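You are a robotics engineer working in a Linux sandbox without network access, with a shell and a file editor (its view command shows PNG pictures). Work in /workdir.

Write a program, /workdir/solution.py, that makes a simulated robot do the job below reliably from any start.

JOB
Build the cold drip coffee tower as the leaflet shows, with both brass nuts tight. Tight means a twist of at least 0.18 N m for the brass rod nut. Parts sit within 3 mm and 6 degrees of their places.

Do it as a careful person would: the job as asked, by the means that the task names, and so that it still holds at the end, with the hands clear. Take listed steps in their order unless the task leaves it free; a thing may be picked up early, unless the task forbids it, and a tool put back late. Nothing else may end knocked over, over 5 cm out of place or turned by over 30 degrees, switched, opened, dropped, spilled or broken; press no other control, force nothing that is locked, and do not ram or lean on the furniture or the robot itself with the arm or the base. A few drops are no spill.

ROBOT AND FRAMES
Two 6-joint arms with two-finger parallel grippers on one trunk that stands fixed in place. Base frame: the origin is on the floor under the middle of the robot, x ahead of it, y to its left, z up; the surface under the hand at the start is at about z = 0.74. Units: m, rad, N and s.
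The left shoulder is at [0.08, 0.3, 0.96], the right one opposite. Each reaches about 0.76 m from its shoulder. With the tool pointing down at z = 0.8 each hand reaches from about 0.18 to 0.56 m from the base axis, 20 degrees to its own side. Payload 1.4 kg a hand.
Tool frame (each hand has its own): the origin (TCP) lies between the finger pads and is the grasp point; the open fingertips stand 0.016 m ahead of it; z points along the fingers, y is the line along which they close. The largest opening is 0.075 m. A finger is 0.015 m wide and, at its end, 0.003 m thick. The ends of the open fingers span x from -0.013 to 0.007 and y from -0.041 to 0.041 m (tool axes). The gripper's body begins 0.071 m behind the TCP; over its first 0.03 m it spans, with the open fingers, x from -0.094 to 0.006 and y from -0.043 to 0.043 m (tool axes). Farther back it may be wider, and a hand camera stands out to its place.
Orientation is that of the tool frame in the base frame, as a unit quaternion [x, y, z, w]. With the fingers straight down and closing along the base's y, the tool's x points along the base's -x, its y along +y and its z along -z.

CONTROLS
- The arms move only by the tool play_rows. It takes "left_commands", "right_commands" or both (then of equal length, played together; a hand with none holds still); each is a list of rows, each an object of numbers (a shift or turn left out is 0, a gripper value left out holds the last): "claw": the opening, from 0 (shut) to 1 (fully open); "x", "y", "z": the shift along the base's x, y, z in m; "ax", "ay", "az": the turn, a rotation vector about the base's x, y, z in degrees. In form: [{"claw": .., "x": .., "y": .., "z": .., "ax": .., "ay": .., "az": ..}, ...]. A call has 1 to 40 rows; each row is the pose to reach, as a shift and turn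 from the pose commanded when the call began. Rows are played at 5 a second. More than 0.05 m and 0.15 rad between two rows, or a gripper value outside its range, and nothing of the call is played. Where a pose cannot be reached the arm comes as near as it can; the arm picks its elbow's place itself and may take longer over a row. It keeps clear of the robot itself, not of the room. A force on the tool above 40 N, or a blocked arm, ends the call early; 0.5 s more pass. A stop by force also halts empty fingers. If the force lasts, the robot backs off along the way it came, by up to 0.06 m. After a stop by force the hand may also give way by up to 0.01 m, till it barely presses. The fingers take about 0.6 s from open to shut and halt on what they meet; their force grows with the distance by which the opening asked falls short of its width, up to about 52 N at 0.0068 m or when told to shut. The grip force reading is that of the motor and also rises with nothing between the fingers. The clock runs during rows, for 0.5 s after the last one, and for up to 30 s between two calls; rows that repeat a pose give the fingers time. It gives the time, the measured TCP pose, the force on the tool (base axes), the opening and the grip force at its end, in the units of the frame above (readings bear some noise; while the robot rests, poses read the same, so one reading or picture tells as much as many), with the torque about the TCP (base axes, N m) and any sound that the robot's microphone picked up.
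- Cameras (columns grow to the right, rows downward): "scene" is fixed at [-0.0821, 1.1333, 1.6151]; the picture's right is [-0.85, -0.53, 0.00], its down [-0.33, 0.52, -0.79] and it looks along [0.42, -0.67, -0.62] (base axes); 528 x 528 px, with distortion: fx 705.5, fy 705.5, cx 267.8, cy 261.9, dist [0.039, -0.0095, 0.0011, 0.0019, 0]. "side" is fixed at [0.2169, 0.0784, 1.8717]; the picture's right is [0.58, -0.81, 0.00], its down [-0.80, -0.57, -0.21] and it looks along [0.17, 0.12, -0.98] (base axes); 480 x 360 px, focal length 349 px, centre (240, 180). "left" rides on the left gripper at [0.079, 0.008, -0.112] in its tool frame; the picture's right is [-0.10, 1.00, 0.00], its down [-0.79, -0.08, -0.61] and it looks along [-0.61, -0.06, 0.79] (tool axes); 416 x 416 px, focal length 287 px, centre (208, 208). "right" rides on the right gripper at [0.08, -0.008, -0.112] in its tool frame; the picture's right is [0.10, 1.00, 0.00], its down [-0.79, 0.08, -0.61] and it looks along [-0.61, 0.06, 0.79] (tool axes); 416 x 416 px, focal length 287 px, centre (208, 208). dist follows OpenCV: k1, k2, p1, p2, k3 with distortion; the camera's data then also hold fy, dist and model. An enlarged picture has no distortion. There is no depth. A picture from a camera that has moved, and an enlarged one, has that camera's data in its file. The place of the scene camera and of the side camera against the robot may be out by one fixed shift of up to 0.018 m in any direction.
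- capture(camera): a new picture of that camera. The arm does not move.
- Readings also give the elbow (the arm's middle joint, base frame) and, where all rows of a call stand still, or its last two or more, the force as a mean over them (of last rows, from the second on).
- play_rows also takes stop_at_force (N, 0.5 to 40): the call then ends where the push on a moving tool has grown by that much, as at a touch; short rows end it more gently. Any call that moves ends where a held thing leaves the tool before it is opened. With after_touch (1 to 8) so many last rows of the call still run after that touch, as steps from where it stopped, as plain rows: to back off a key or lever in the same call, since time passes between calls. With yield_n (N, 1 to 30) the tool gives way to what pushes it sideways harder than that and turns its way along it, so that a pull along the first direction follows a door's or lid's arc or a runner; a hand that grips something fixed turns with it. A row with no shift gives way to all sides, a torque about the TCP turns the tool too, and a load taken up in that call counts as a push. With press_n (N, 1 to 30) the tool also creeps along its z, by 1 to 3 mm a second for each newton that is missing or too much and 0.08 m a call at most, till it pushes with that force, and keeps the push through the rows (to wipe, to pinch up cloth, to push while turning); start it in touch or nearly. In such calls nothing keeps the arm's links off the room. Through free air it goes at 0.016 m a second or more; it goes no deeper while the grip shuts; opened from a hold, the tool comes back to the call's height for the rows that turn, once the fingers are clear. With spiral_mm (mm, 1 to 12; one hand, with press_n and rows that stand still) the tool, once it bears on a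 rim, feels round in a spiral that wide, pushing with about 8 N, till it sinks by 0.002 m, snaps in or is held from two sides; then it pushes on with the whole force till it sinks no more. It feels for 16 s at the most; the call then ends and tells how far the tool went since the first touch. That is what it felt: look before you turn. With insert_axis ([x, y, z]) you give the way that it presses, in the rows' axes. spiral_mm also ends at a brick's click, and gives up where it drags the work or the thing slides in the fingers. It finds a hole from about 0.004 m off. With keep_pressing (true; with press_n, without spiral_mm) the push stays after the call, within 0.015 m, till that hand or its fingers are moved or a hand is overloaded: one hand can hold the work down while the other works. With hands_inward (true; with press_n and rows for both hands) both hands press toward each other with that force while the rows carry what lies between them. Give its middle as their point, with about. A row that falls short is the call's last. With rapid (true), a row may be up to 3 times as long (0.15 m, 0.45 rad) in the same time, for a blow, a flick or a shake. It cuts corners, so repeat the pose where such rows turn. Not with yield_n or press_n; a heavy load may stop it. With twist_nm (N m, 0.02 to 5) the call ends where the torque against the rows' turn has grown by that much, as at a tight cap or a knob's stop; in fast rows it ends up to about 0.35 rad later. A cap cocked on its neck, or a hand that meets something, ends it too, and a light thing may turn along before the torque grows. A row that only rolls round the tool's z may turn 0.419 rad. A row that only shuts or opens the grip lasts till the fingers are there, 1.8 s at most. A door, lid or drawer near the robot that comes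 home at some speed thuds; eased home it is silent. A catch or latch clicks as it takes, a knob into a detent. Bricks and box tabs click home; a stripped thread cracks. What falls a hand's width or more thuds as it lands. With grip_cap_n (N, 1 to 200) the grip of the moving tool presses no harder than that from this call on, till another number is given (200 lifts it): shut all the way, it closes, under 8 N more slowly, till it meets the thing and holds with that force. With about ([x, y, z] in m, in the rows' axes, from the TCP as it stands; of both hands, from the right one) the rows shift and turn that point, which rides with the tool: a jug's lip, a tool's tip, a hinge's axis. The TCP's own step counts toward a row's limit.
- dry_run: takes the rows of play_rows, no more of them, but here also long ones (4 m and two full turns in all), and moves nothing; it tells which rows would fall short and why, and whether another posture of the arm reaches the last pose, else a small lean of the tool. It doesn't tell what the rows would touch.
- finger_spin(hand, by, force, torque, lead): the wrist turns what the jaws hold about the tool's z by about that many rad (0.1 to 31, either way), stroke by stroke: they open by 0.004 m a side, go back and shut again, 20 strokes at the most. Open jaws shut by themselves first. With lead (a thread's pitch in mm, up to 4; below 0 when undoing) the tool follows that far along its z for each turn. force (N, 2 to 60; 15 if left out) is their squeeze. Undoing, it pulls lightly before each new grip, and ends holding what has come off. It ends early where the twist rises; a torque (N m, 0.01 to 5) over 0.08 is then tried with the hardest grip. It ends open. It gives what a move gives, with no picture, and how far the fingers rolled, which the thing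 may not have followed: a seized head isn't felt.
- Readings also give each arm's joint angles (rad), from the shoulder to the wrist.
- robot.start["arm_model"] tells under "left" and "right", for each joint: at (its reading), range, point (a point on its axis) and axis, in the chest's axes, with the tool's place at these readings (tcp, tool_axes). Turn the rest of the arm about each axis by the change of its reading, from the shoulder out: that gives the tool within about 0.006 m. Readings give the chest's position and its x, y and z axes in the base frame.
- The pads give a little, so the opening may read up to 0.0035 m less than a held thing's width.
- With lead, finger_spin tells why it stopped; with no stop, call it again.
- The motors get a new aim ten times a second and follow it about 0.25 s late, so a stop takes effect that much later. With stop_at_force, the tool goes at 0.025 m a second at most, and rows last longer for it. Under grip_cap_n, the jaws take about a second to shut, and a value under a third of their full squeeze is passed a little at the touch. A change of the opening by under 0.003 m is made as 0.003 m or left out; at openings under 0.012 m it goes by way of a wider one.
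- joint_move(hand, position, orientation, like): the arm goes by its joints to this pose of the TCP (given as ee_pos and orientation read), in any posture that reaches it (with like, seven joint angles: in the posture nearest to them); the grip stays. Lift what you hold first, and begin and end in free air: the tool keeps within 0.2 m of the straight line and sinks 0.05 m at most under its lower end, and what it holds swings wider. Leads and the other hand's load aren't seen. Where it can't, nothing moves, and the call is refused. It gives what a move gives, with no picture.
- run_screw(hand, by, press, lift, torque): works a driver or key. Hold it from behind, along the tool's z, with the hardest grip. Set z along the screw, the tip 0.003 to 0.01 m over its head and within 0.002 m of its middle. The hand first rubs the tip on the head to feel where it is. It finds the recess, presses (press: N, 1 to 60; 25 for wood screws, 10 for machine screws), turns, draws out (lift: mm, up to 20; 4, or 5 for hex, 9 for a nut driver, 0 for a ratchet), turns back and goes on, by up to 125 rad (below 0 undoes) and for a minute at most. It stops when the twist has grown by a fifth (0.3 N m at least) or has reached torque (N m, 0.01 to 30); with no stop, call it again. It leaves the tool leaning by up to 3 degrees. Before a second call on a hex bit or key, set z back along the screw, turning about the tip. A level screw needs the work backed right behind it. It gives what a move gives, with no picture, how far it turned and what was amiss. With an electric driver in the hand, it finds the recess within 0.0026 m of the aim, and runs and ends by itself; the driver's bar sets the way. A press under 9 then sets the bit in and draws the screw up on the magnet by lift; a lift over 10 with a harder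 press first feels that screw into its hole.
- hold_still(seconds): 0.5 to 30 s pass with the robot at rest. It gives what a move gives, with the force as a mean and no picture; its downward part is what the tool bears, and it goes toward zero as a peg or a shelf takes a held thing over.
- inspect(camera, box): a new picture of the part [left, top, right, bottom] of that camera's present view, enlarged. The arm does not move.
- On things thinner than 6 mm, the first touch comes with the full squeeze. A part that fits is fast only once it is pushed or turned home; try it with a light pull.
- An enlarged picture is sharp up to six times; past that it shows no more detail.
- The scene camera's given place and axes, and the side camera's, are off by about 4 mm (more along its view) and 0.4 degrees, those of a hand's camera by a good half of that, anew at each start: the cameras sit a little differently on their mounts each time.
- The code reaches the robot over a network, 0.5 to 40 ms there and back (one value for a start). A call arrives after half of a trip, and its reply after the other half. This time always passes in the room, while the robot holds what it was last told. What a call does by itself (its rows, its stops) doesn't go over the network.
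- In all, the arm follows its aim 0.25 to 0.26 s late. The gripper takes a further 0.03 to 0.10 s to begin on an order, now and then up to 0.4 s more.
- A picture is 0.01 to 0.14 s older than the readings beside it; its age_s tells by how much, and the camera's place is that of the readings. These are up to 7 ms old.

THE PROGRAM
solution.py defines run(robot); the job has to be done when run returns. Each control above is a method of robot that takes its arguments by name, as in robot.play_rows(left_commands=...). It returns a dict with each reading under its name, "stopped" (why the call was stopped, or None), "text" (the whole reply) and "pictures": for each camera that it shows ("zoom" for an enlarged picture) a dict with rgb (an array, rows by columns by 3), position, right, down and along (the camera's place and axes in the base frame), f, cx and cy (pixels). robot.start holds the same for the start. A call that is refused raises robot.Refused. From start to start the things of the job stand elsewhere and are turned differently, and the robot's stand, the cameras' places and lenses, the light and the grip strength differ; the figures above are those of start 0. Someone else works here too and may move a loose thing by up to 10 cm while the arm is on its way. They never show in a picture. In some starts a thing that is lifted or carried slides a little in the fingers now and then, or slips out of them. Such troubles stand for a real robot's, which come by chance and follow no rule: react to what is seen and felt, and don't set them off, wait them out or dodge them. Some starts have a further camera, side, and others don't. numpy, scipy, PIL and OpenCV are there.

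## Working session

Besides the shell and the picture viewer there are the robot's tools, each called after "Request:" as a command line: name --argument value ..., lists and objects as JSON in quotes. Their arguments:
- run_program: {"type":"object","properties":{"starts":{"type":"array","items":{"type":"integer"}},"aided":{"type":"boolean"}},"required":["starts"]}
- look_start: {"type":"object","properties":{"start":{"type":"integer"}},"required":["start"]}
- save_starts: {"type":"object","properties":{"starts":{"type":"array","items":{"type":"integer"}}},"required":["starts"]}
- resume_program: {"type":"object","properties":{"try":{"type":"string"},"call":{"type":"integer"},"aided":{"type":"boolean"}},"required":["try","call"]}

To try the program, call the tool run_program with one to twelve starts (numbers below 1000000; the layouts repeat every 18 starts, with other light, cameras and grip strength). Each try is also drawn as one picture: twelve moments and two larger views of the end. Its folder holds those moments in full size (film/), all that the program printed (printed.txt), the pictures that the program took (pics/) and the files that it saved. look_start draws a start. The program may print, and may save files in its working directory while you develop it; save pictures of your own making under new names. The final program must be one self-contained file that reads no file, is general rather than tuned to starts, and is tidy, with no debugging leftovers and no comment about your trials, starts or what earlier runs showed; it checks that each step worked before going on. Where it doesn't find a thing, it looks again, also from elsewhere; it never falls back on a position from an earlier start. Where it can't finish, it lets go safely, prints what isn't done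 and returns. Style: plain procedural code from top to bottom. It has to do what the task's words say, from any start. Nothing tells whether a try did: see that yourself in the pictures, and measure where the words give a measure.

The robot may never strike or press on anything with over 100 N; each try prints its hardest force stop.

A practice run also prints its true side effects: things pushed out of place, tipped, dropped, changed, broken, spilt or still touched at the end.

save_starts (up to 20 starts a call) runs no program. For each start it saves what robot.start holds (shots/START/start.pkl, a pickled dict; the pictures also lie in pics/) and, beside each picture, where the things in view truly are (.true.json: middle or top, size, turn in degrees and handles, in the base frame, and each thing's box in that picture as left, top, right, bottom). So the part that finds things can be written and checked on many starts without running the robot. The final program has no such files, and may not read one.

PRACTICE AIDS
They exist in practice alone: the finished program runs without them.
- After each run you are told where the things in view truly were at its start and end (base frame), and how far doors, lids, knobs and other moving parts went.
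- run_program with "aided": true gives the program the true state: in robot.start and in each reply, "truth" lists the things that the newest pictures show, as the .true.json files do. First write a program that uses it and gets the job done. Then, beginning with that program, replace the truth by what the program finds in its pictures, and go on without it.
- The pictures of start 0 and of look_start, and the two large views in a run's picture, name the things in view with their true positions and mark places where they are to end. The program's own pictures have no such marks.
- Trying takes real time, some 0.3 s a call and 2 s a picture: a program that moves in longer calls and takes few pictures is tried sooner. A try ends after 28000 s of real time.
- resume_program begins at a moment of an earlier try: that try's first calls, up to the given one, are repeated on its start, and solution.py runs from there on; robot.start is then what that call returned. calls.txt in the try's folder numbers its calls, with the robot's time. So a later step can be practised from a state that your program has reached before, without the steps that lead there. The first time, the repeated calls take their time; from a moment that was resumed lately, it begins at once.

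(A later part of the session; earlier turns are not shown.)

```bash
cd /workdir && cat src/80_steps* src/85_nuts* src/90_run*
```

```text
# ---------------------------------------------------------------- taking and placing

def holding(hand):
    """Tells whether the hand still has its part; if not, that part counts as lost."""
    arm = ARMS[hand]
    if arm["held"] and arm["opening"] < 0.35 * GRIPS[arm["held"]["kind"]][1] * MM:
        arm["held"]["lost"], arm["held"] = True, None
    return arm["held"] is not None


def reach_for(robot, hand, part, grasp):
    """Brings the hand down to a pose on a part, guided by its camera. Tells whether it got there,
    and by how much the hand truly stands off its reckoned place."""
    kind, expected, pad = part["kind"], part["T"], pose(np.eye(3), PAD)
    views = watch(robot, part, middle_of(part), 0.16)
    moved = notice_moves(views, expected[:3, 3])
    for height in (SHAPES[kind]["height"] - (GRIPS[kind][0] - 8) * MM, 0.0):
        if not refit(views, part, on_table(part, 5)):
            part["lost"] = True
        error = arm_error(views, hand, middle_of(part))
        target = shifted(part["T"] @ grasp, -error)
        if part.get("lost") or moved or np.linalg.norm(twist_between(expected, part["T"]) * [1, 1, 1, 0, 0, 0.1]) > 0.01:
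            return False, error
        if height:
            glide(robot, hand, shifted(target, UP * height))
            views = [take_view(robot, hand)]
    if not poise(robot, hand, pad, target @ pad, 5 * MM, 1.1 * MM):
        return False, error
    dip(robot, hand, PAD, apply(target, PAD)[2])
    return apply(tool_now(hand), PAD)[2] < apply(target, PAD)[2] + 3 * MM, error


def pick(robot, hand, part, grasp):
    """Takes a part up. Tells whether the hand then holds it."""
    arm, kind = ARMS[hand], part["kind"]
    over = shifted(part["T"] @ grasp, UP * hover_height(kind))
    if not travel(robot, hand, solve_joints(hand, over), wide_opening(kind)):
        return False
    there, error = reach_for(robot, hand, part, grasp)
    if there:
        set_opening(robot, hand, 0, GRIPS[kind][2])
        arm["held"], arm["grip"] = part, inverse(tool_now(hand)) @ shifted(part["T"], -error)
        arm["grip"][1, 3] = 0
    glide(robot, hand, shifted(tool_now(hand), UP * (over - tool_now(hand))[2, 3]), 0.01, free=False)
    return holding(hand)


def sight_load(robot, hand, centre, slide=0.2):
    """Measures how the held part lies against the things round centre. Tells from how many sides it was seen."""
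    arm = ARMS[hand]
    part = arm["held"]
    sides = examine(robot, part, centre, slide)[1]
    if sides:
        arm["grip"] = inverse(tool_now(hand)) @ part["T"]
    part["T"] = tool_now(hand) @ arm["grip"]
    return sides


def bring_observer(robot, hand, centre, attempt):
    """Has the idle hand's camera look at centre from the working hand's side."""
    sight = centre - lens_now(hand)["T"][:3, 3]
    aside, elevation = ((75, 25), (45, 20), (110, 35))[attempt % 3]
    look_at(robot, OTHER[hand], centre, np.arctan2(sight[1], sight[0]) + SIDE[hand] * aside * DEG, elevation * DEG)


def plan_placing(hand, place):
    """The easiest of the turns that the held part may have at its place, and how far over that it is let go."""
    part = ARMS[hand]["held"]
    turns = np.array([upright(0, 0, 0, yaw) for yaw in ((0, np.pi) if part["kind"] == "yoke" else HEADINGS)])
    costs, drops = strain(hand, pose_of(place) @ turns @ inverse(ARMS[hand]["grip"]), place["drop"],
                          place["over"] + 0.015, narrow_opening(part["kind"]), without(THINGS, part))
    costs = over_stroke(costs, place["turn"])
    level, index = np.unravel_index(costs.argmin(), costs.shape)
    return turns[index] if np.isfinite(costs.min()) else None, drops[level]


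def line_up(robot, hand, place, turned, attempt):
    """Brings the held part just over the mouth of its fit, till it is seen to be on course.
    Later attempts aim a little aside. Returns the part's goal, or None."""
    arm = ARMS[hand]
    part = arm["held"]
    aside = 1.2 * MM * (attempt > 1) * turn(UP * 2.4 * attempt)[0]
    above = shifted(pose_of(place) @ turned, UP * (place["over"] + 0.02)) @ inverse(arm["grip"])
    if not (travel(robot, hand, solve_joints(hand, above)) and holding(hand)):
        return None
    centre = pose_of(place)[:3, 3] + UP * place["over"]
    vantages = [0, 1, 2] if "seat" in place else []
    if vantages and not can_see(OTHER[hand], part):
        bring_observer(robot, hand, centre, vantages.pop(0))
    for look in range(7):
        sides = sight_load(robot, hand, centre, 1.0 if attempt and not look else 0.2)
        while sides < 2 and vantages:
            bring_observer(robot, hand, centre, vantages.pop(0))
            sides = sight_load(robot, hand, centre)
        goal = shifted(pose_of(place) @ turned, aside)
        over, mouth = (shifted(goal, UP * place[level]) for level in ("over", "gate"))
        miss = course(hand, arm["grip"], over)[1]
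        if not (sides and holding(hand)) or np.linalg.norm(miss * [1, 1, 0, 0.1, 0.1, 0.1]) > 0.035:
            break
        miss *= [1, 1, 0, 0.012, 0.012, 0.06 * (part["kind"] == "yoke")]
        if look and np.linalg.norm(miss) < place["leeway"] * (0.9 + look / 8):
            ready = place["gate"] == place["over"] or poise(robot, hand, arm["grip"], mouth, 6 * MM, place["leeway"] / 2)
            return goal if ready and holding(hand) else None
        if not (poise(robot, hand, arm["grip"], over, 7 * MM, place["leeway"] / 2) and holding(hand)):
            break
    return None


def lower(robot, hand, goal, gate, drop):
    """Lowers the held part through the mouth of its fit, to the height drop over its goal.
    Tells whether it is there, or at least so deep in its fit that it can't miss its seat."""
    part, grip = ARMS[hand]["held"], ARMS[hand]["grip"]
    foot, floor = grip[:3, 3], goal[2, 3] + drop
    if gate - drop > 7 * MM and not dip(robot, hand, foot, goal[2, 3] + gate - 7 * MM, 2.5 * MM):
        return False
    stalls = 0
    while part["T"][2, 3] > floor + 12 * MM and stalls < 2 and holding(hand):
        z = max(part["T"][2, 3] - 0.03, floor + 5 * MM)
        glide(robot, hand, shifted(goal, UP * (z - goal[2, 3])) @ inverse(grip), 0.006, free=False)
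        stalls += int((part["T"][2, 3] - z) / (7 * MM))
    dip(robot, hand, foot, floor, MM)
    return holding(hand) and part["T"][2, 3] < floor + np.clip(0.4 * (gate - drop), 2.5 * MM, 0.02)


def ease_off(robot, hand, opening):
    """Takes the strain out of the arm, and opens the hand."""
    play(robot, hand, [ARMS[hand]["gears"]])
    set_opening(robot, hand, opening)


def put(robot, hand, place):
    """Sets the held part into a place, lets go and draws the hand up. Tells whether it got that far."""
    arm = ARMS[hand]
    part = arm["held"]
    for attempt in range(5):
        rise = pose_of(place)[2, 3] + place["over"] + 0.015 - part["T"][2, 3]
        if rise > 0 and np.linalg.norm((pose_of(place) - part["T"])[:2, 3]) < 0.02:
            glide(robot, hand, shifted(tool_now(hand), UP * rise), 0.01, free=False)
        turned, drop = plan_placing(hand, place) if holding(hand) and attempt < 4 else (None, 0.0)
        if turned is None:
            break
        goal = line_up(robot, hand, place, turned, attempt)
        if goal is not None and lower(robot, hand, goal, place["gate"], drop):
            if not place["turn"] or start_thread(robot, hand, place):
                arm["held"] = None
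                ease_off(robot, hand, narrow_opening(part["kind"]))
                lift = min(place["over"] - drop, TABLE + ROD_TOP + 0.03 - tool_now(hand)[2, 3])
                glide(robot, hand, shifted(tool_now(hand), UP * max(hover_height(part["kind"]), lift)), 0.012)
                return True
    return False


def set_down(robot, hand):
    """Stands the held part on a free spot of the table. Tells whether the hand is then empty."""
    for T in free_spots(ARMS[hand]["held"], [hand])[:40]:
        if holding(hand):
            put(robot, hand, table_place(T))
    return not holding(hand)


def draw_nearer(robot, part):
    """Drags a flat part that is out of reach for a grasp toward the robot, with shut fingers pressed on its top.
    Tells whether there was a way to try it."""
    form = SHAPES[part["kind"]]
    hand = min(HANDS, key=lambda h: np.linalg.norm((part["T"] - ARMS[h]["mount"])[:2, 3]))
    heading = bearing(hand, middle_of(part))
    inward = -turn(UP * heading)[:, 0]
    # Pressed nearer to the edge of its foot than this, the part would tip as it is dragged.
    ahead = form["points"][form["points"][:, 2] == 0, 1].max() - 0.8 * form["height"]
    spot = part["T"][:3, 3] + UP * (form["height"] + 5 * MM) + inward * ahead
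    tools = np.array([tool_pose(spot, heading + aside * DEG, tilt) @ upright(0, 0, 0, roll * DEG) @ upright(*-PAD)
                      for tilt in TILTS[8:] for aside in (-12, 0, 12) for roll in range(-105, 106, 15)])
    costs = strain(hand, tools, 0, 0.03, 0.0, without(THINGS, part))[0][0]
    if form["height"] > 0.02 or np.linalg.norm(spot - ARMS[hand]["mount"][:3, 3]) < 0.65 or not np.isfinite(costs.min()):
        return False
    park(robot, OTHER[hand], spot[None])
    tool = tools[costs.argmin()]
    if travel(robot, hand, solve_joints(hand, shifted(tool, UP * 0.03)), 0.0):
        if reach_for(robot, hand, part, inverse(part["T"]) @ tool)[0]:
            way = np.array([shifted(tool_now(hand), inward * length) for length in np.linspace(0, 0.05, 12)])
            follow(robot, hand, solve_joints(hand, way) + SHOULDER * 0.045, free=False)
            part["lost"] = True
        glide(robot, hand, shifted(tool_now(hand), UP * 0.04), 0.01, free=False)
    return True


def seated(robot, hand, part, place):
    """Looks at a part that a hand has let go, in doubt from other sides too. Tells whether it sits in its place."""
    for attempt in range(3):
        if attempt:
            bring_observer(robot, hand, middle_of(part), attempt)
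        part["T"] = upright(*pose_of(place)[:3, 3], yaw_of(part["T"]))
        views, sides = examine(robot, part, middle_of(part), 0.6)
        ideal = dict(part, T=upright(*pose_of(place)[:3, 3], yaw_of(part["T"])))
        near = np.linalg.norm(middle_of(part) - middle_of(ideal)) < 2 * place["leeway"] and lean_of(part["T"]) < 4 * DEG
        shares = [support(views, thing, without(surroundings(), part))[0] for thing in (part, ideal)]
        if sides and (near or shares[1] > shares[0] - 0.08):
            return True
    if not sides:
        part["lost"] = True
    return False


# ---------------------------------------------------------------- the nuts

PITCH = 1.25 * MM
NUT_HOME = 190 * MM
FIRST_TURN = 48 * DEG
STIFFNESS = np.array([45, 80, 100, 15, 5, 6])
LAG_SCATTER = np.array([5, 8, 12, 12, 5, 4]) * 1e-3
# Well over the 0.18 N m asked for, and short of the twist that would turn the tower on the table.
TIGHT = 0.27


def swivel(robot, hand, centre, tool, start, end, free=False):
    """Swings a tool pose round the upright axis through centre, from one angle to another.
    Returns the clockwise twist that the hand then exerts, reckoned from how far its joints lag."""
    angles = np.linspace(start, end, int(abs(end - start) / 0.1) + 2)[1:]
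    path = solve_joints(hand, np.array([upright(*centre, a) @ upright(*-centre) @ tool for a in angles]))
    ARMS[hand]["drag"] = DRAG.copy()
    if not follow(robot, hand, path, free=free):
        return 0.0
    J = jacobian(frames_at(hand, links_now(hand)), centre)[[0, 1, 2, 5]] / (STIFFNESS * LAG_SCATTER)
    return -np.linalg.lstsq(J.T, (path[-1] - links_now(hand)) / LAG_SCATTER, rcond=None)[0][3]


def start_thread(robot, hand, place):
    """Gives the held nut its first turn, if it is seen to sit on the rod's tip."""
    nut = ARMS[hand]["held"]
    if not sight_load(robot, hand, middle_of(nut)) or np.linalg.norm((nut["T"] - pose_of(place))[:3, 3]) > 2 * MM:
        return False
    swivel(robot, hand, middle_of(nut), shifted(tool_now(hand), -1.5 * MM * UP), 0, -place["turn"])
    return True


def plan_strokes(nut):
    """The hand, first grasp and angle of the longest clockwise stroke that can be made with ease."""
    costs = {hand: strain_at(hand, nut, nut["T"], 0, 0.025, wide_opening("nut")) + TILTS[:, None] ** 2 for hand in HANDS}
    plans = []
    for hand in HANDS:
        for angle in np.array([120, 96, 72, 48, 30]) * DEG:
            total = over_stroke(costs[hand], angle) + 3 / angle
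            plans.append((total.min(), hand, grasps("nut").reshape(-1, 4, 4)[total.argmin()], angle))
    cost, *plan = min(plans, key=lambda plan: plan[0])
    return plan if np.isfinite(cost) else None


def stroke(robot, hand, centre, tool, angle, longest, twists):
    """Turns the gripped nut by up to the angle, in steps that shorten as its twist grows over that of
    the first steps. Notes each step's twist. Returns the angle turned and whether the nut is tight."""
    turned = 0.0
    while turned < angle - DEG and ARMS[hand]["opening"] > 0.02:
        grown = twists[-1] - np.median(twists[:12])
        step = min(longest if grown < 0.05 else max(TIGHT + 0.04 - grown, 3 * DEG), angle - turned)
        twists.append(swivel(robot, hand, centre, tool, -turned, -turned - step))
        turned += step
        grown = np.array(twists) - np.clip(np.median(twists[:12]), 0, 0.04)
        # Weak fingers roll off the nut again and again, a little short of the twist aimed at.
        if grown[-1] > TIGHT or (grown[-20:] > 0.8 * TIGHT).sum() > 4:
            return turned, True
    return turned, False


def tighten(robot, nut):
    """Runs a nut down its rod stroke by stroke. Tells whether it ended tight and is seen to be home."""
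    plan = plan_strokes(nut)
    if plan is None:
        return False
    hand, grasp, angle = plan
    opening, twists, tight = wide_opening("nut"), [0.0], False
    park(robot, OTHER[hand], middle_of(nut)[None])
    if not travel(robot, hand, solve_joints(hand, shifted(nut["T"] @ grasp, UP * 0.025)), opening):
        return False
    for count in range(int(9 * 2 * np.pi / angle)):
        if count % 4 == 0:
            views = watch(robot, nut, middle_of(nut), 0.11)
            refit(views, nut, loosen(nut, 0.5), 0.6)
            error = arm_error(views, hand, middle_of(nut))
        nut["T"] = the("base")["T"] @ nut["seat"]
        centre, tool = middle_of(nut) - error, shifted(nut["T"] @ grasp, -error)
        for _ in range(3):
            if np.linalg.norm(apply(tool_now(hand), PAD) - apply(tool, PAD)) > 2.5 * MM:
                glide(robot, hand, tool)
        set_opening(robot, hand, 0, 42)
        far = nut["seat"][2, 3] > NUT_HOME + 1.2 * PITCH
        turned, tight = stroke(robot, hand, centre, tool, angle, angle if far else 18 * DEG, twists)
        nut["seat"] = upright(*nut["seat"][:2, 3], max(NUT_HOME, nut["seat"][2, 3] - PITCH * turned / (2 * np.pi)))
        ease_off(robot, hand, opening)
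        if tight or not turned:
            break
        swivel(robot, hand, centre, tool, -turned, 0, free=True)
    glide(robot, hand, shifted(tool_now(hand), UP * 0.025))
    home = {"on": the("base"), "seat": upright(*nut.pop("seat")[:2, 3], NUT_HOME), "leeway": MM}
    if seated(robot, hand, nut, home):
        nut["seat"] = home["seat"]
    return tight and "seat" in nut


# ---------------------------------------------------------------- the job

# The leaflet's steps: the kind of part, what it fits on, its place along the base, and three heights of its
# foot (mm): when seated, where it has to find its way into its fit, and where it clears what is already there.
STEPS = (("mat", "base", 0, 20, 24, 24),
         ("beaker", "base", 0, 29, 29, 29),
         ("long", "base", 1, 20, 200, 200),
         ("long", "base", -1, 20, 200, 200),
         ("yoke", "base", 0, 108, 200, 200),
         ("cup", "yoke", 0, 102, 118, 118),
         ("sieve", "cup", 0, 105.5, 121, 158),
         ("spreader", "cup", 0, 152, 158, 158),
         ("short", "base", 1, 118, 200, 200),
         ("short", "base", -1, 118, 200, 200),
         ("yoke", "base", 0, 180, 200, 200),
         ("nut", "base", 1, 197.5, 200, 200),
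         ("nut", "base", -1, 197.5, 200, 200),
         ("flask", "yoke", 0, 174, 190, 190),
         ("valve", "flask", 0, 177, 193, 260),
         ("lid", "flask", 0, 254, 260, 281))


def tower_place(kind, host, side, seat, gate, over):
    return {"on": max((thing for thing in THINGS if thing["kind"] == host), key=lambda thing: thing["T"][2, 3]),
            "seat": upright(side * ROD_X, 0, seat * MM), "gate": (gate - seat) * MM, "over": (over - seat) * MM,
            "drop": np.clip(gate - seat - 8, 4.5, 30) * MM * (kind != "nut"), "turn": FIRST_TURN * (kind == "nut"),
            "leeway": MM}


def bring(robot, part, place):
    """Brings a part to a place, with detours and new tries as needed. Tells whether it is seen to sit there."""
    for _ in range(10):
        if part.pop("lost", False) and not search_for(robot, part):
            return False
        plan = plan_move(part, place)
        if plan is None:
            if draw_nearer(robot, part):
                continue
            return False
        hand, grasp, target = plan
        park(robot, OTHER[hand], np.array([middle_of(part), pose_of(target)[:3, 3]]))
        if pick(robot, hand, part, grasp) and put(robot, hand, target):
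            if seated(robot, hand, part, target) and target is place:
                return True
        elif holding(hand) and not set_down(robot, hand):
            return False
    return False


def clear_the_site(robot):
    """Moves parts aside that the growing tower would hem in."""
    base, built = the("base")["T"], []
    for kind, _, side, seat, *_ in STEPS:
        for part in [t for t in loose_parts() if t["kind"] == kind and np.linalg.norm((t["T"] - base)[:2, 3]) < 0.25]:
            THINGS.extend(built)
            later = min(taking_strain(hand, part, part["T"]).min() for hand in HANDS)
            THINGS[:] = without(THINGS, *built)
            if later > 4:
                now, hand = min((taking_strain(hand, part, part["T"]).min(), hand) for hand in HANDS)
                if now < later - 1:
                    bring(robot, part, table_place(free_spots(part, [hand])[0]))
        built.append({"kind": kind, "T": base @ upright(side * ROD_X, 0, seat * MM)})


def do_step(robot, kind, host, side, *heights):
    """Adds one part to the tower. Tells whether it is seen to sit there, and if it is a nut, whether it is tight."""
    place = tower_place(kind, host, side, *heights)
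    part = max((thing for thing in loose_parts() if thing["kind"] == kind),
               key=lambda thing: side * apply(inverse(pose_of(place)), thing["T"][:3, 3])[0])
    for _ in range(4):
        if "seat" not in part:
            if not bring(robot, part, place):
                break
            part["seat"], part["T"] = place["seat"], pose_of(place)
        if kind != "nut" or tighten(robot, part):
            return True
    return False


def run(robot):
    if not survey(robot):
        print("Nothing built. Not found:", ", ".join(missing_kinds()))
        return
    clear_the_site(robot)
    for number, step in enumerate(STEPS):
        if not do_step(robot, *step):
            print("Not done:", ", ".join(kind for kind, *_ in STEPS[number:]))
            break
    for hand in HANDS:
        park(robot, hand)
```

```bash
cd /workdir && cat src/30_vision*
```

```text
# ---------------------------------------------------------------- pictures

TABLE_TINT = {}


def ramp(x, zero, one):
    return np.clip((x - zero) / (one - zero), 0, 1)


def project(view, points):
    local = (points - view["T"][:3, 3]) @ view["T"][:3, :3]
    return local[..., :2] / np.maximum(local[..., 2:], 0.01) * view["f"] + view["centre"]


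def on_level(view, pixels, z):
    """Where the rays through these pixels reach the height z."""
    local = (np.asarray(pixels, float) - view["centre"]) / view["f"]
    rays = np.concatenate([local, np.ones_like(local[..., :1])], -1) @ view["T"][:3, :3].T
    return view["T"][:3, 3] + rays * (z - view["T"][2, 3]) / np.minimum(rays[..., 2:], -1e-3)


def sample(image, pixels, border=0.0):
    """Image values at a two-dimensional array of pixel places."""
    return cv2.remap(image, np.asarray(pixels.clip(-9, 9999), np.float32), None, cv2.INTER_LINEAR, borderValue=border)


def tint_of(rgb):
    logs = np.log(cv2.GaussianBlur(rgb, (0, 0), 0.9) + 6)
    return logs[..., 0] - logs[..., 1], logs[..., 2] - logs[..., 1]


def table_tint(rgb):
    """The commonest tint among the bright, greenish pixels; it carries a camera's colour cast."""
    a, b = tint_of(rgb.astype(np.float32))
    green = (a + b < -0.12) & (np.abs(a - b) < 0.25) & (rgb[..., 1] > 100) & (rgb[..., 1] < 245)
    tints = np.c_[a[green], b[green]]
    tint = np.median(tints, 0)
    for width in (0.06, 0.03, 0.02):
        tint = np.average(tints, 0, np.exp(-((tints - tint) ** 2).sum(1) / width ** 2) + 1e-9)
    return tint


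def material_shares(a, b, light, table_light):
    """How much each pixel looks like each material, from 0 to 255. a, b: its red and blue against the table's."""
    warm = ramp(b - a, -0.1, -0.2)
    grey = ramp(a + b, 0.07, 0.15) * ramp(a, 0.3, 0.2) * ramp(a, -0.02, 0.03) * ramp(light, 30, 50)
    tan = ramp(light / table_light, 0.72, 0.88) * ramp(b, -0.14, -0.21)
    maps = {WOOD: ramp(a, 0.15, 0.27) * ramp(b - a, -0.01, -0.07) * ramp(b + 1.6 * a, -0.4, -0.2) * (1 - tan),
            CORK: ramp(a, 0.12, 0.24) * warm * ramp(b, -0.08, -0.18) * ramp(light, 40, 65)
            * np.maximum(ramp(b + 1.3 * a, -0.4, -0.22), ramp(light, 110, 85) * ramp(a, 0.25, 0.35)),
            BRASS: ramp(a, 0.03, 0.12) * ramp(b + 1.3 * a * ramp(light, 240, 210), -0.05, -0.25),
            BLUE: ramp(b - a, 0.2, 0.42) * ramp(b, 0.12, 0.25) * ramp(light, 45, 75),
            RED: ramp(a, 0.1, 0.3) * ramp(b + 0.6 * a, -0.05, 0.08),
            GREEN: ramp(a, -0.05, -0.16) * ramp(b + 0.3 * a, 0.07, 0.0) * ramp(light, 40, 60),
            GREY: grey,
            STEEL: ramp(a, 0.35, 0.2) * ramp(np.abs(b - a), 0.4, 0.25) * ramp(light, 30, 50),
            GLASS: ramp(b - a, 0.03, 0.07) * ramp(a, 0.05, 0.02) * ramp(light, 70, 100),
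            DARK: ramp(light, 220, 70),
            STONE: np.maximum(grey, ramp(light / table_light, 0.62, 0.45) * ramp(np.hypot(a, b), 0.25, 0.15)),
            TABLETOP: ramp(np.hypot(a, b), 0.08, 0.05)}
    return {material: cv2.convertScaleAbs(share, alpha=255) for material, share in maps.items()}


def material_maps(rgb, tint):
    a, b = (part - np.float32(table) for part, table in zip(tint_of(rgb), tint))
    light = rgb.max(2)
    table_light = float(np.median(np.r_[light[np.hypot(a, b) < 0.065], np.full(500, 190)]))
    strips = [material_shares(*strip, table_light) for strip in zip(*(np.array_split(x, 8) for x in (a, b, light)))]
    return {material: np.vstack([strip[material] for strip in strips]) for material in strips[0]}


def lens_of(picture):
    axes = Rotation.from_matrix(np.c_[picture["right"], picture["down"], picture["along"]]).as_matrix()
    return {"T": pose(axes, picture["position"]), "f": picture["f"], "size": np.array(picture["rgb"].shape[1::-1]),
            "centre": np.array([picture["cx"], picture["cy"]]) - 0.5}


def make_view(picture, camera):
    """A picture made ready for fitting; "clear" marks the pixels that may be used."""
    rgb = picture["rgb"].astype(np.float32)
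    clear = np.zeros(rgb.shape[:2], np.uint8)
    clear[3:-3, 3:-3] = 1
    return dict(lens_of(picture), camera=camera, clear=clear, rgb=cv2.GaussianBlur(rgb, (0, 0), 0.7),
                maps=material_maps(rgb, TABLE_TINT[camera]))


def cover(view, centres, radii):
    """Takes the convex hull of some balls out of a view's clear part."""
    R, eye = view["T"][:3, :3], view["T"][:3, 3]
    around = np.array([(np.cos(a), np.sin(a), 0) for a in np.arange(8) * np.pi / 4]) @ R.T
    points = (centres[:, None] + np.reshape(radii, (-1, 1, 1)) * around)[(centres - eye) @ R[:, 2] > 0.03]
    if len(points):
        cv2.fillConvexPoly(view["clear"], cv2.convexHull(project(view, points.reshape(-1, 3)).astype(np.int32)), 0)


def join_tiles(tiles, whole, times):
    """One large picture from the enlarged tiles of a camera's view."""
    size = (whole["rgb"].shape[1] * times, whole["rgb"].shape[0] * times)
    joined = dict(whole, f=whole["f"] * times, cx=whole["cx"] * times, cy=whole["cy"] * times)
    total, weight = np.zeros((size[1], size[0], 3), np.float32), np.zeros((size[1], size[0], 1), np.float32)
    coarse = cv2.resize(whole["rgb"], size).astype(np.float32)
    for tile in tiles:
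        k = joined["f"] / tile["f"]
        move = np.array([[k, 0, joined["cx"] - 0.5 - k * (tile["cx"] - 0.5)],
                         [0, k, joined["cy"] - 0.5 - k * (tile["cy"] - 0.5)]])
        rgb = cv2.warpAffine(tile["rgb"], move, size, borderMode=cv2.BORDER_REPLICATE)
        inside = cv2.dilate(cv2.warpAffine(np.ones(tile["rgb"].shape[:2], np.uint8), move, size), np.ones((3, 3))) > 0
        total[inside] += rgb[inside] * np.median((coarse[inside][::50] + 1) / (rgb[inside][::50] + 1.0))
        weight[inside] += 1
    joined["rgb"] = np.where(weight > 0, total / np.maximum(weight, 1), coarse)
    return joined


# ---------------------------------------------------------------- outlines and their fit

def crossed(thing, eye, points, material, see_through=GLASS):
    """Which sight lines from the eye through the points meet the thing: in front of
    the point, or anywhere in a piece of the same material, where no edge would show."""
    form = SHAPES[thing["kind"]]
    origin = among_solids(thing, eye)
    rays = among_solids(thing, points) - origin + 1e-9
    middle = UP * form["height"] / 2 - origin
    miss = middle @ middle - (rays @ middle) ** 2 / (rays ** 2).sum(1)
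    near = np.flatnonzero(miss < form["radius"] ** 2 + form["height"] ** 2 / 4)
    result = np.zeros(len(points), bool)
    if len(near) and len(form["solids"]):
        solids, ray = form["solids"], rays[near, None, :]
        one, two = (solids[:, :3] - origin) / ray, (solids[:, 3:6] - origin) / ray
        enter, leave = np.minimum(one, two).max(2).clip(0), np.maximum(one, two).min(2)
        leave = np.where(form["solid_material"] == material[near, None], leave,
                         np.minimum(leave, form["solid_material"] != see_through))
        x, y, dx, dy = origin[0] - solids[:, 6], origin[1], ray[..., 0], ray[..., 1]
        closest = np.clip(-(x * dx + y * dy) / (dx ** 2 + dy ** 2), enter, leave)
        least, first, last = (np.hypot(x + t * dx, y + t * dy) for t in (closest, enter, leave))
        result[near] = ((enter < leave) & (least < solids[:, 8]) & (np.maximum(first, last) > solids[:, 7])).any(1)
    return result


def outline(view, thing, others=()):
    """The points of the thing's outline that the view can see, their outward normals and materials."""
    form, eye = SHAPES[thing["kind"]], view["T"][:3, 3]
    sight = apply(inverse(thing["T"]), eye) - form["points"]
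    a, b = (sight * form["face_a"]).sum(1), (sight * form["face_b"]).sum(1)
    rim = a * b < 0
    normals = unit(np.abs(b[rim, None]) * form["face_a"][rim] + np.abs(a[rim, None]) * form["face_b"][rim])
    points, normals, material = apply(thing["T"], form["points"][rim]), normals @ thing["T"][:3, :3].T, form["material"][rim]
    seen = np.ones(len(points), bool)
    for other in [thing] + without(others, thing):
        seen &= ~crossed(other, eye, points + normals * 0.7 * MM, material)
    return points[seen], normals[seen], material[seen]


def by_material(view, material, pixels):
    """Each row of pixel places looked up in the map of its own material."""
    values = np.zeros(pixels.shape[:2], np.float32)
    for m in np.unique(material):
        values[material == m] = sample(view["maps"][m], pixels[material == m]) * np.float32(1 / 255)
    return values


def contrast(view, edge, shifts, depth):
    """For each shift of an outline, the share of its points that have their material
    just inside and something else just outside."""
    points, normals, material = thinned([part[edge[2] != STEEL] for part in edge], 60)
    if len(points) == 0:
        return np.zeros(len(shifts))
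    R, eye = view["T"][:3, :3], view["T"][:3, 3]
    lens = R @ np.array([[view["f"], 0, 0], [0, view["f"], 0], [*view["centre"], 1]])
    inward = np.where(np.isin(material, (RED, GREEN, BLUE, BRASS)), 1.5 * MM, depth)[:, None]
    sides = []
    for offset in (-inward, depth):
        u, v, w = (np.add.outer(a, b, dtype=np.float32)
                   for a, b in zip(((points + offset * normals - eye) @ lens).T, (shifts @ lens).T))
        sides.append(cv2.merge([u / w.clip(0.01), v / w.clip(0.01)]))
    clear = sample(view["clear"], sides[0])
    change = np.maximum(by_material(view, material, sides[0]) - by_material(view, material, sides[1]), 0)
    return (change * clear).sum(0) / np.maximum(clear.sum(0), 0.8 * len(points))


def find_edges(view, edge, reach):
    """Seeks each outline point's edge along its normal, up to reach pixels away."""
    points, normals, material = edge
    places = project(view, points)
    clear = sample(view["clear"], places[None])[0] > 0 if len(points) else np.zeros(0, bool)
    if not clear.any():
        return None
    points, normals, material, places = points[clear], normals[clear], material[clear], places[clear]
    outward = unit(project(view, points + normals * 1e-4) - places)
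    steps = np.arange(-reach - 4, reach + 5)
    line = places[:, None] + steps[:, None] * outward[:, None]
    beside = 1.5 * outward[:, None, ::-1] * [1, -1]
    colour = sum(sample(view["rgb"], line + k * beside) for k in (-1, 0, 1)) / 3
    slope = np.linalg.norm(colour[:, 4:-2] - colour[:, 2:-4], axis=2) / 2
    member = by_material(view, material, line)
    inside = np.maximum(member[:, 1:-7], (member[:, 2:-6] + member[:, 3:-5]) / 2)
    outside = np.minimum(member[:, 7:-1], member[:, 8:])
    change = np.maximum(inside - outside * np.where(np.isin(material, (GREY, STONE)), 0.7, 1)[:, None],
                        0.35 * inside * ramp(slope[:, 1:-1], 6, 12) * (material[:, None] != GLASS))
    # Steel mirrors its surroundings: any edge will do, but not so far off as a rod's other side.
    close = np.abs(steps[4:-4]) < 1 + 2.2 * MM * view["f"] / np.linalg.norm(points - view["T"][:3, 3], axis=1)[:, None]
    change = np.where(material[:, None] == STEEL, 0.6 * inside * close, change)
    peak = (slope[:, 1:-1] >= slope[:, :-2]) & (slope[:, 1:-1] > slope[:, 2:]) & (slope[:, 1:-1] > 3) & (change > 0.25)
    score = peak * sample(view["clear"], line[:, 4:-4]) * change * np.sqrt(slope[:, 1:-1])
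    best = (score / (1 + (steps[4:-4] / reach) ** 2)).argmax(1)
    rows = np.arange(len(best))
    before, top, after = (slope[rows, best + k] for k in range(3))
    offset = best - reach + 0.5 * (after - before) / np.maximum(2 * top - before - after, 1e-3)
    found = score[rows, best] > 0
    return {"points": points[found], "outward": outward[found], "material": material[found], "asked": len(points),
            "offset": offset[found], "pixels": (places + offset[:, None] * outward)[found]}


def edge_equations(view, thing, match, scale):
    """Robust normal equations for the twists of the thing and of the camera."""
    points = apply(thing["T"], match["local"])
    R, eye = view["T"][:3, :3], view["T"][:3, 3]
    local = (points - eye) @ R
    outward = match["outward"]
    error = ((match["pixels"] - project(view, points)) * outward).sum(1)
    pull = np.c_[outward, -(outward * local[:, :2]).sum(1) / local[:, 2]] @ R.T * view["f"] / local[:, 2:]
    J = np.c_[pull, np.cross(points - thing["T"][:3, 3], pull), -pull, -np.cross(points - eye, pull)]
    noise = 1.5 ** 2 + (0.6 * MM * view["f"] / local[:, 2]) ** 2
    weight = 1 / (1 + (error / scale) ** 2) ** 2 / noise
    return (J.T * weight) @ J, (J.T * weight) @ error


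def loosen(node, shift=0, angle=0, shared=None):
    """Lets a fit move a view or thing by about shift (mm) and angle (degrees), and by unknowns that it
    shares with others: shared = (their name, their values so far, its twist for a unit change of each)."""
    spread = np.r_[np.broadcast_to(shift, 3) * MM, np.broadcast_to(angle, 3) * DEG]
    return {"node": node, "home": node["T"].copy(), "own": np.diag(spread)[:, spread > 0], "shared": shared}


def match_edges(views, things, reach, others):
    matches = []
    for view in views:
        hiding = [thing for thing in without(others, *things) + things if thing is TRUNK or in_sight(view, thing)]
        for thing in things:
            if in_sight(view, thing):
                pixels = max(2, int(round(reach * pixels_per_mm(view, thing))))
                match = find_edges(view, outline(view, thing, hiding), pixels)
                if match and len(match["points"]) > 3:
                    match["local"] = apply(inverse(thing["T"]), match["points"])
                    matches.append((view, thing, match, pixels))
    return matches


def fit(views, things, loose, reaches, others=()):
    """Moves the loose views and things till the outlines lie on the pictures' edges.
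    reaches: how far (mm) each round seeks the edges. Returns the changes of the shared unknowns."""
    prior, shared, links = np.zeros(0), {}, {}
    for item in loose:
        index, basis = len(prior) + np.arange(item["own"].shape[1]), item["own"]
        prior = np.r_[prior, np.zeros(len(index))]
        if item["shared"]:
            name, values, common = item["shared"]
            if name not in shared:
                shared[name] = len(prior) + np.arange(len(values))
                prior = np.r_[prior, -values]
            index, basis = np.r_[index, shared[name]], np.c_[basis, common]
        links[id(item["node"])] = index, basis
    fixed = np.zeros(0, int), np.zeros((6, 0))
    x = np.zeros(len(prior))
    for reach in reaches:
        matches = match_edges(views, things, reach, others)
        for share in (1.0, 0.6, 0.45):
            H, g = np.eye(len(prior)), prior.copy()
            moved = {id(item["node"]): twist_between(item["home"], item["node"]["T"]) for item in loose}
            for view, thing, match, pixels in matches:
                (i, A), (j, B) = links.get(id(thing), fixed), links.get(id(view), fixed)
                basis, index = np.block([[A, np.zeros_like(B)], [np.zeros_like(A), B]]), np.r_[i, j]
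                normal, gradient = edge_equations(view, thing, match, share * pixels)
                so_far = np.r_[moved.get(id(thing), np.zeros(6)), moved.get(id(view), np.zeros(6))]
                H[np.ix_(index, index)] += basis.T @ normal @ basis
                g[index] += basis.T @ (gradient + normal @ so_far)
            x = np.linalg.solve(H, g)
            for item in loose:
                index, basis = links[id(item["node"])]
                item["node"]["T"] = twisted(item["home"], basis @ x[index])
    return {name: x[index] for name, index in shared.items()}


def pixels_per_mm(view, thing):
    return view["f"] * MM / np.linalg.norm(middle_of(thing) - view["T"][:3, 3])


def in_sight(view, thing):
    corners = apply(thing["T"], SHAPES[thing["kind"]]["points"][::11])
    return sample(view["clear"], project(view, corners)[None]).any()


def support(views, thing, others=(), within=1.2):
    """The share of a thing's visible outline, glass aside, that lies within so many mm of an edge, and how much
    of it is visible, in whole outlines. Sharper views count for more, and what is missed behind glass for less."""
    good, asked, visible = 0.0, 1e-9, 0.0
    for view in [view for view in views if in_sight(view, thing)]:
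        eye, scale, edge = view["T"][:3, 3], pixels_per_mm(view, thing), outline(view, thing, others)
        tolerance = max(1.5, within * scale)
        # A vessel's band vanishes when seen from above.
        breadth = np.linalg.norm(unit(middle_of(thing) - eye)[:2]) if is_vessel(thing) else 1
        weight = min(scale * breadth, 1.5) ** 2
        veiled = np.zeros(len(edge[0]), bool)
        for vessel in filter(is_vessel, [thing, *others]):
            veiled |= crossed(vessel, eye, edge[0] + edge[1] * 0.7 * MM, edge[2], None)
        for chosen, blame in ((~veiled, 1.0), (veiled, 0.25)):
            match = find_edges(view, [part[chosen & (edge[2] != GLASS)] for part in edge], int(2 * tolerance))
            if match:
                hits = (np.abs(match["offset"]) < tolerance).sum()
                good += weight * hits
                asked += weight * (hits + blame * (match["asked"] - hits))
                visible += match["asked"] / (outline(view, thing)[2] != GLASS).sum()
    return good / asked, visible


def grid(reach, step, u=(1.0, 0, 0), v=(0, 1.0, 0)):
    """Shifts that cover a disc in the plane of u and v."""
    ticks = np.arange(-int(reach / step), int(reach / step) + 1) * step
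    a, b = (t.ravel() for t in np.meshgrid(ticks, ticks))
    keep = np.hypot(a, b) <= reach * 1.05
    return a[keep, None] * np.array(u) + b[keep, None] * np.array(v)


def thinned(edge, count):
    keep = np.argsort(np.arange(len(edge[0])) * 0.618034 % 1)[:count]
    return tuple(part[keep] for part in edge)


def aim_view(view, things, reach, rolls=(0,)):
    """Turns a camera by up to reach degrees, to where the things' outlines suit its picture best."""
    edges = [outline(view, thing, things) for thing in things]
    points, normals, material = (np.concatenate(parts) for parts in zip(*edges))
    eye, R = view["T"][:3, 3], view["T"][:3, :3]
    margin = reach * DEG * view["f"]
    places = project(view, points)
    keep = (material != STEEL) & (places > -margin).all(1) & (places < view["size"] + margin).all(1)
    if keep.sum() < 20:
        return
    points, normals, material = thinned((points[keep], normals[keep], material[keep]), 400)
    step = min(0.4, reach / 8) * DEG
    turns = np.vstack([grid(reach * DEG, step, R[:, 0], R[:, 1]) + R[:, 2] * roll * DEG for roll in rolls])
    scores = []
    for batch in np.array_split(turns, len(turns) // 1000 + 1):
        axes = (Rotation.from_rotvec(batch).as_matrix() @ R).astype(np.float32)
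        sides = []
        for depth in (-2 * MM, 2.5 * MM):
            local = ((points + depth * normals - eye).astype(np.float32) @ axes).transpose(1, 0, 2)
            sides.append(local[..., :2] / np.maximum(local[..., 2:], 0.01) * view["f"] + view["centre"])
        change = np.maximum(by_material(view, material, sides[0]) - by_material(view, material, sides[1]), 0)
        scores.append(((change - 0.15) * sample(view["clear"], sides[0])).sum(0))
    scores = np.concatenate(scores) - 5 * (np.linalg.norm(turns, axis=1) / (reach * DEG)) ** 2
    view["T"] = twisted(view["T"], np.r_[0, 0, 0, turns[scores.argmax()]])
```

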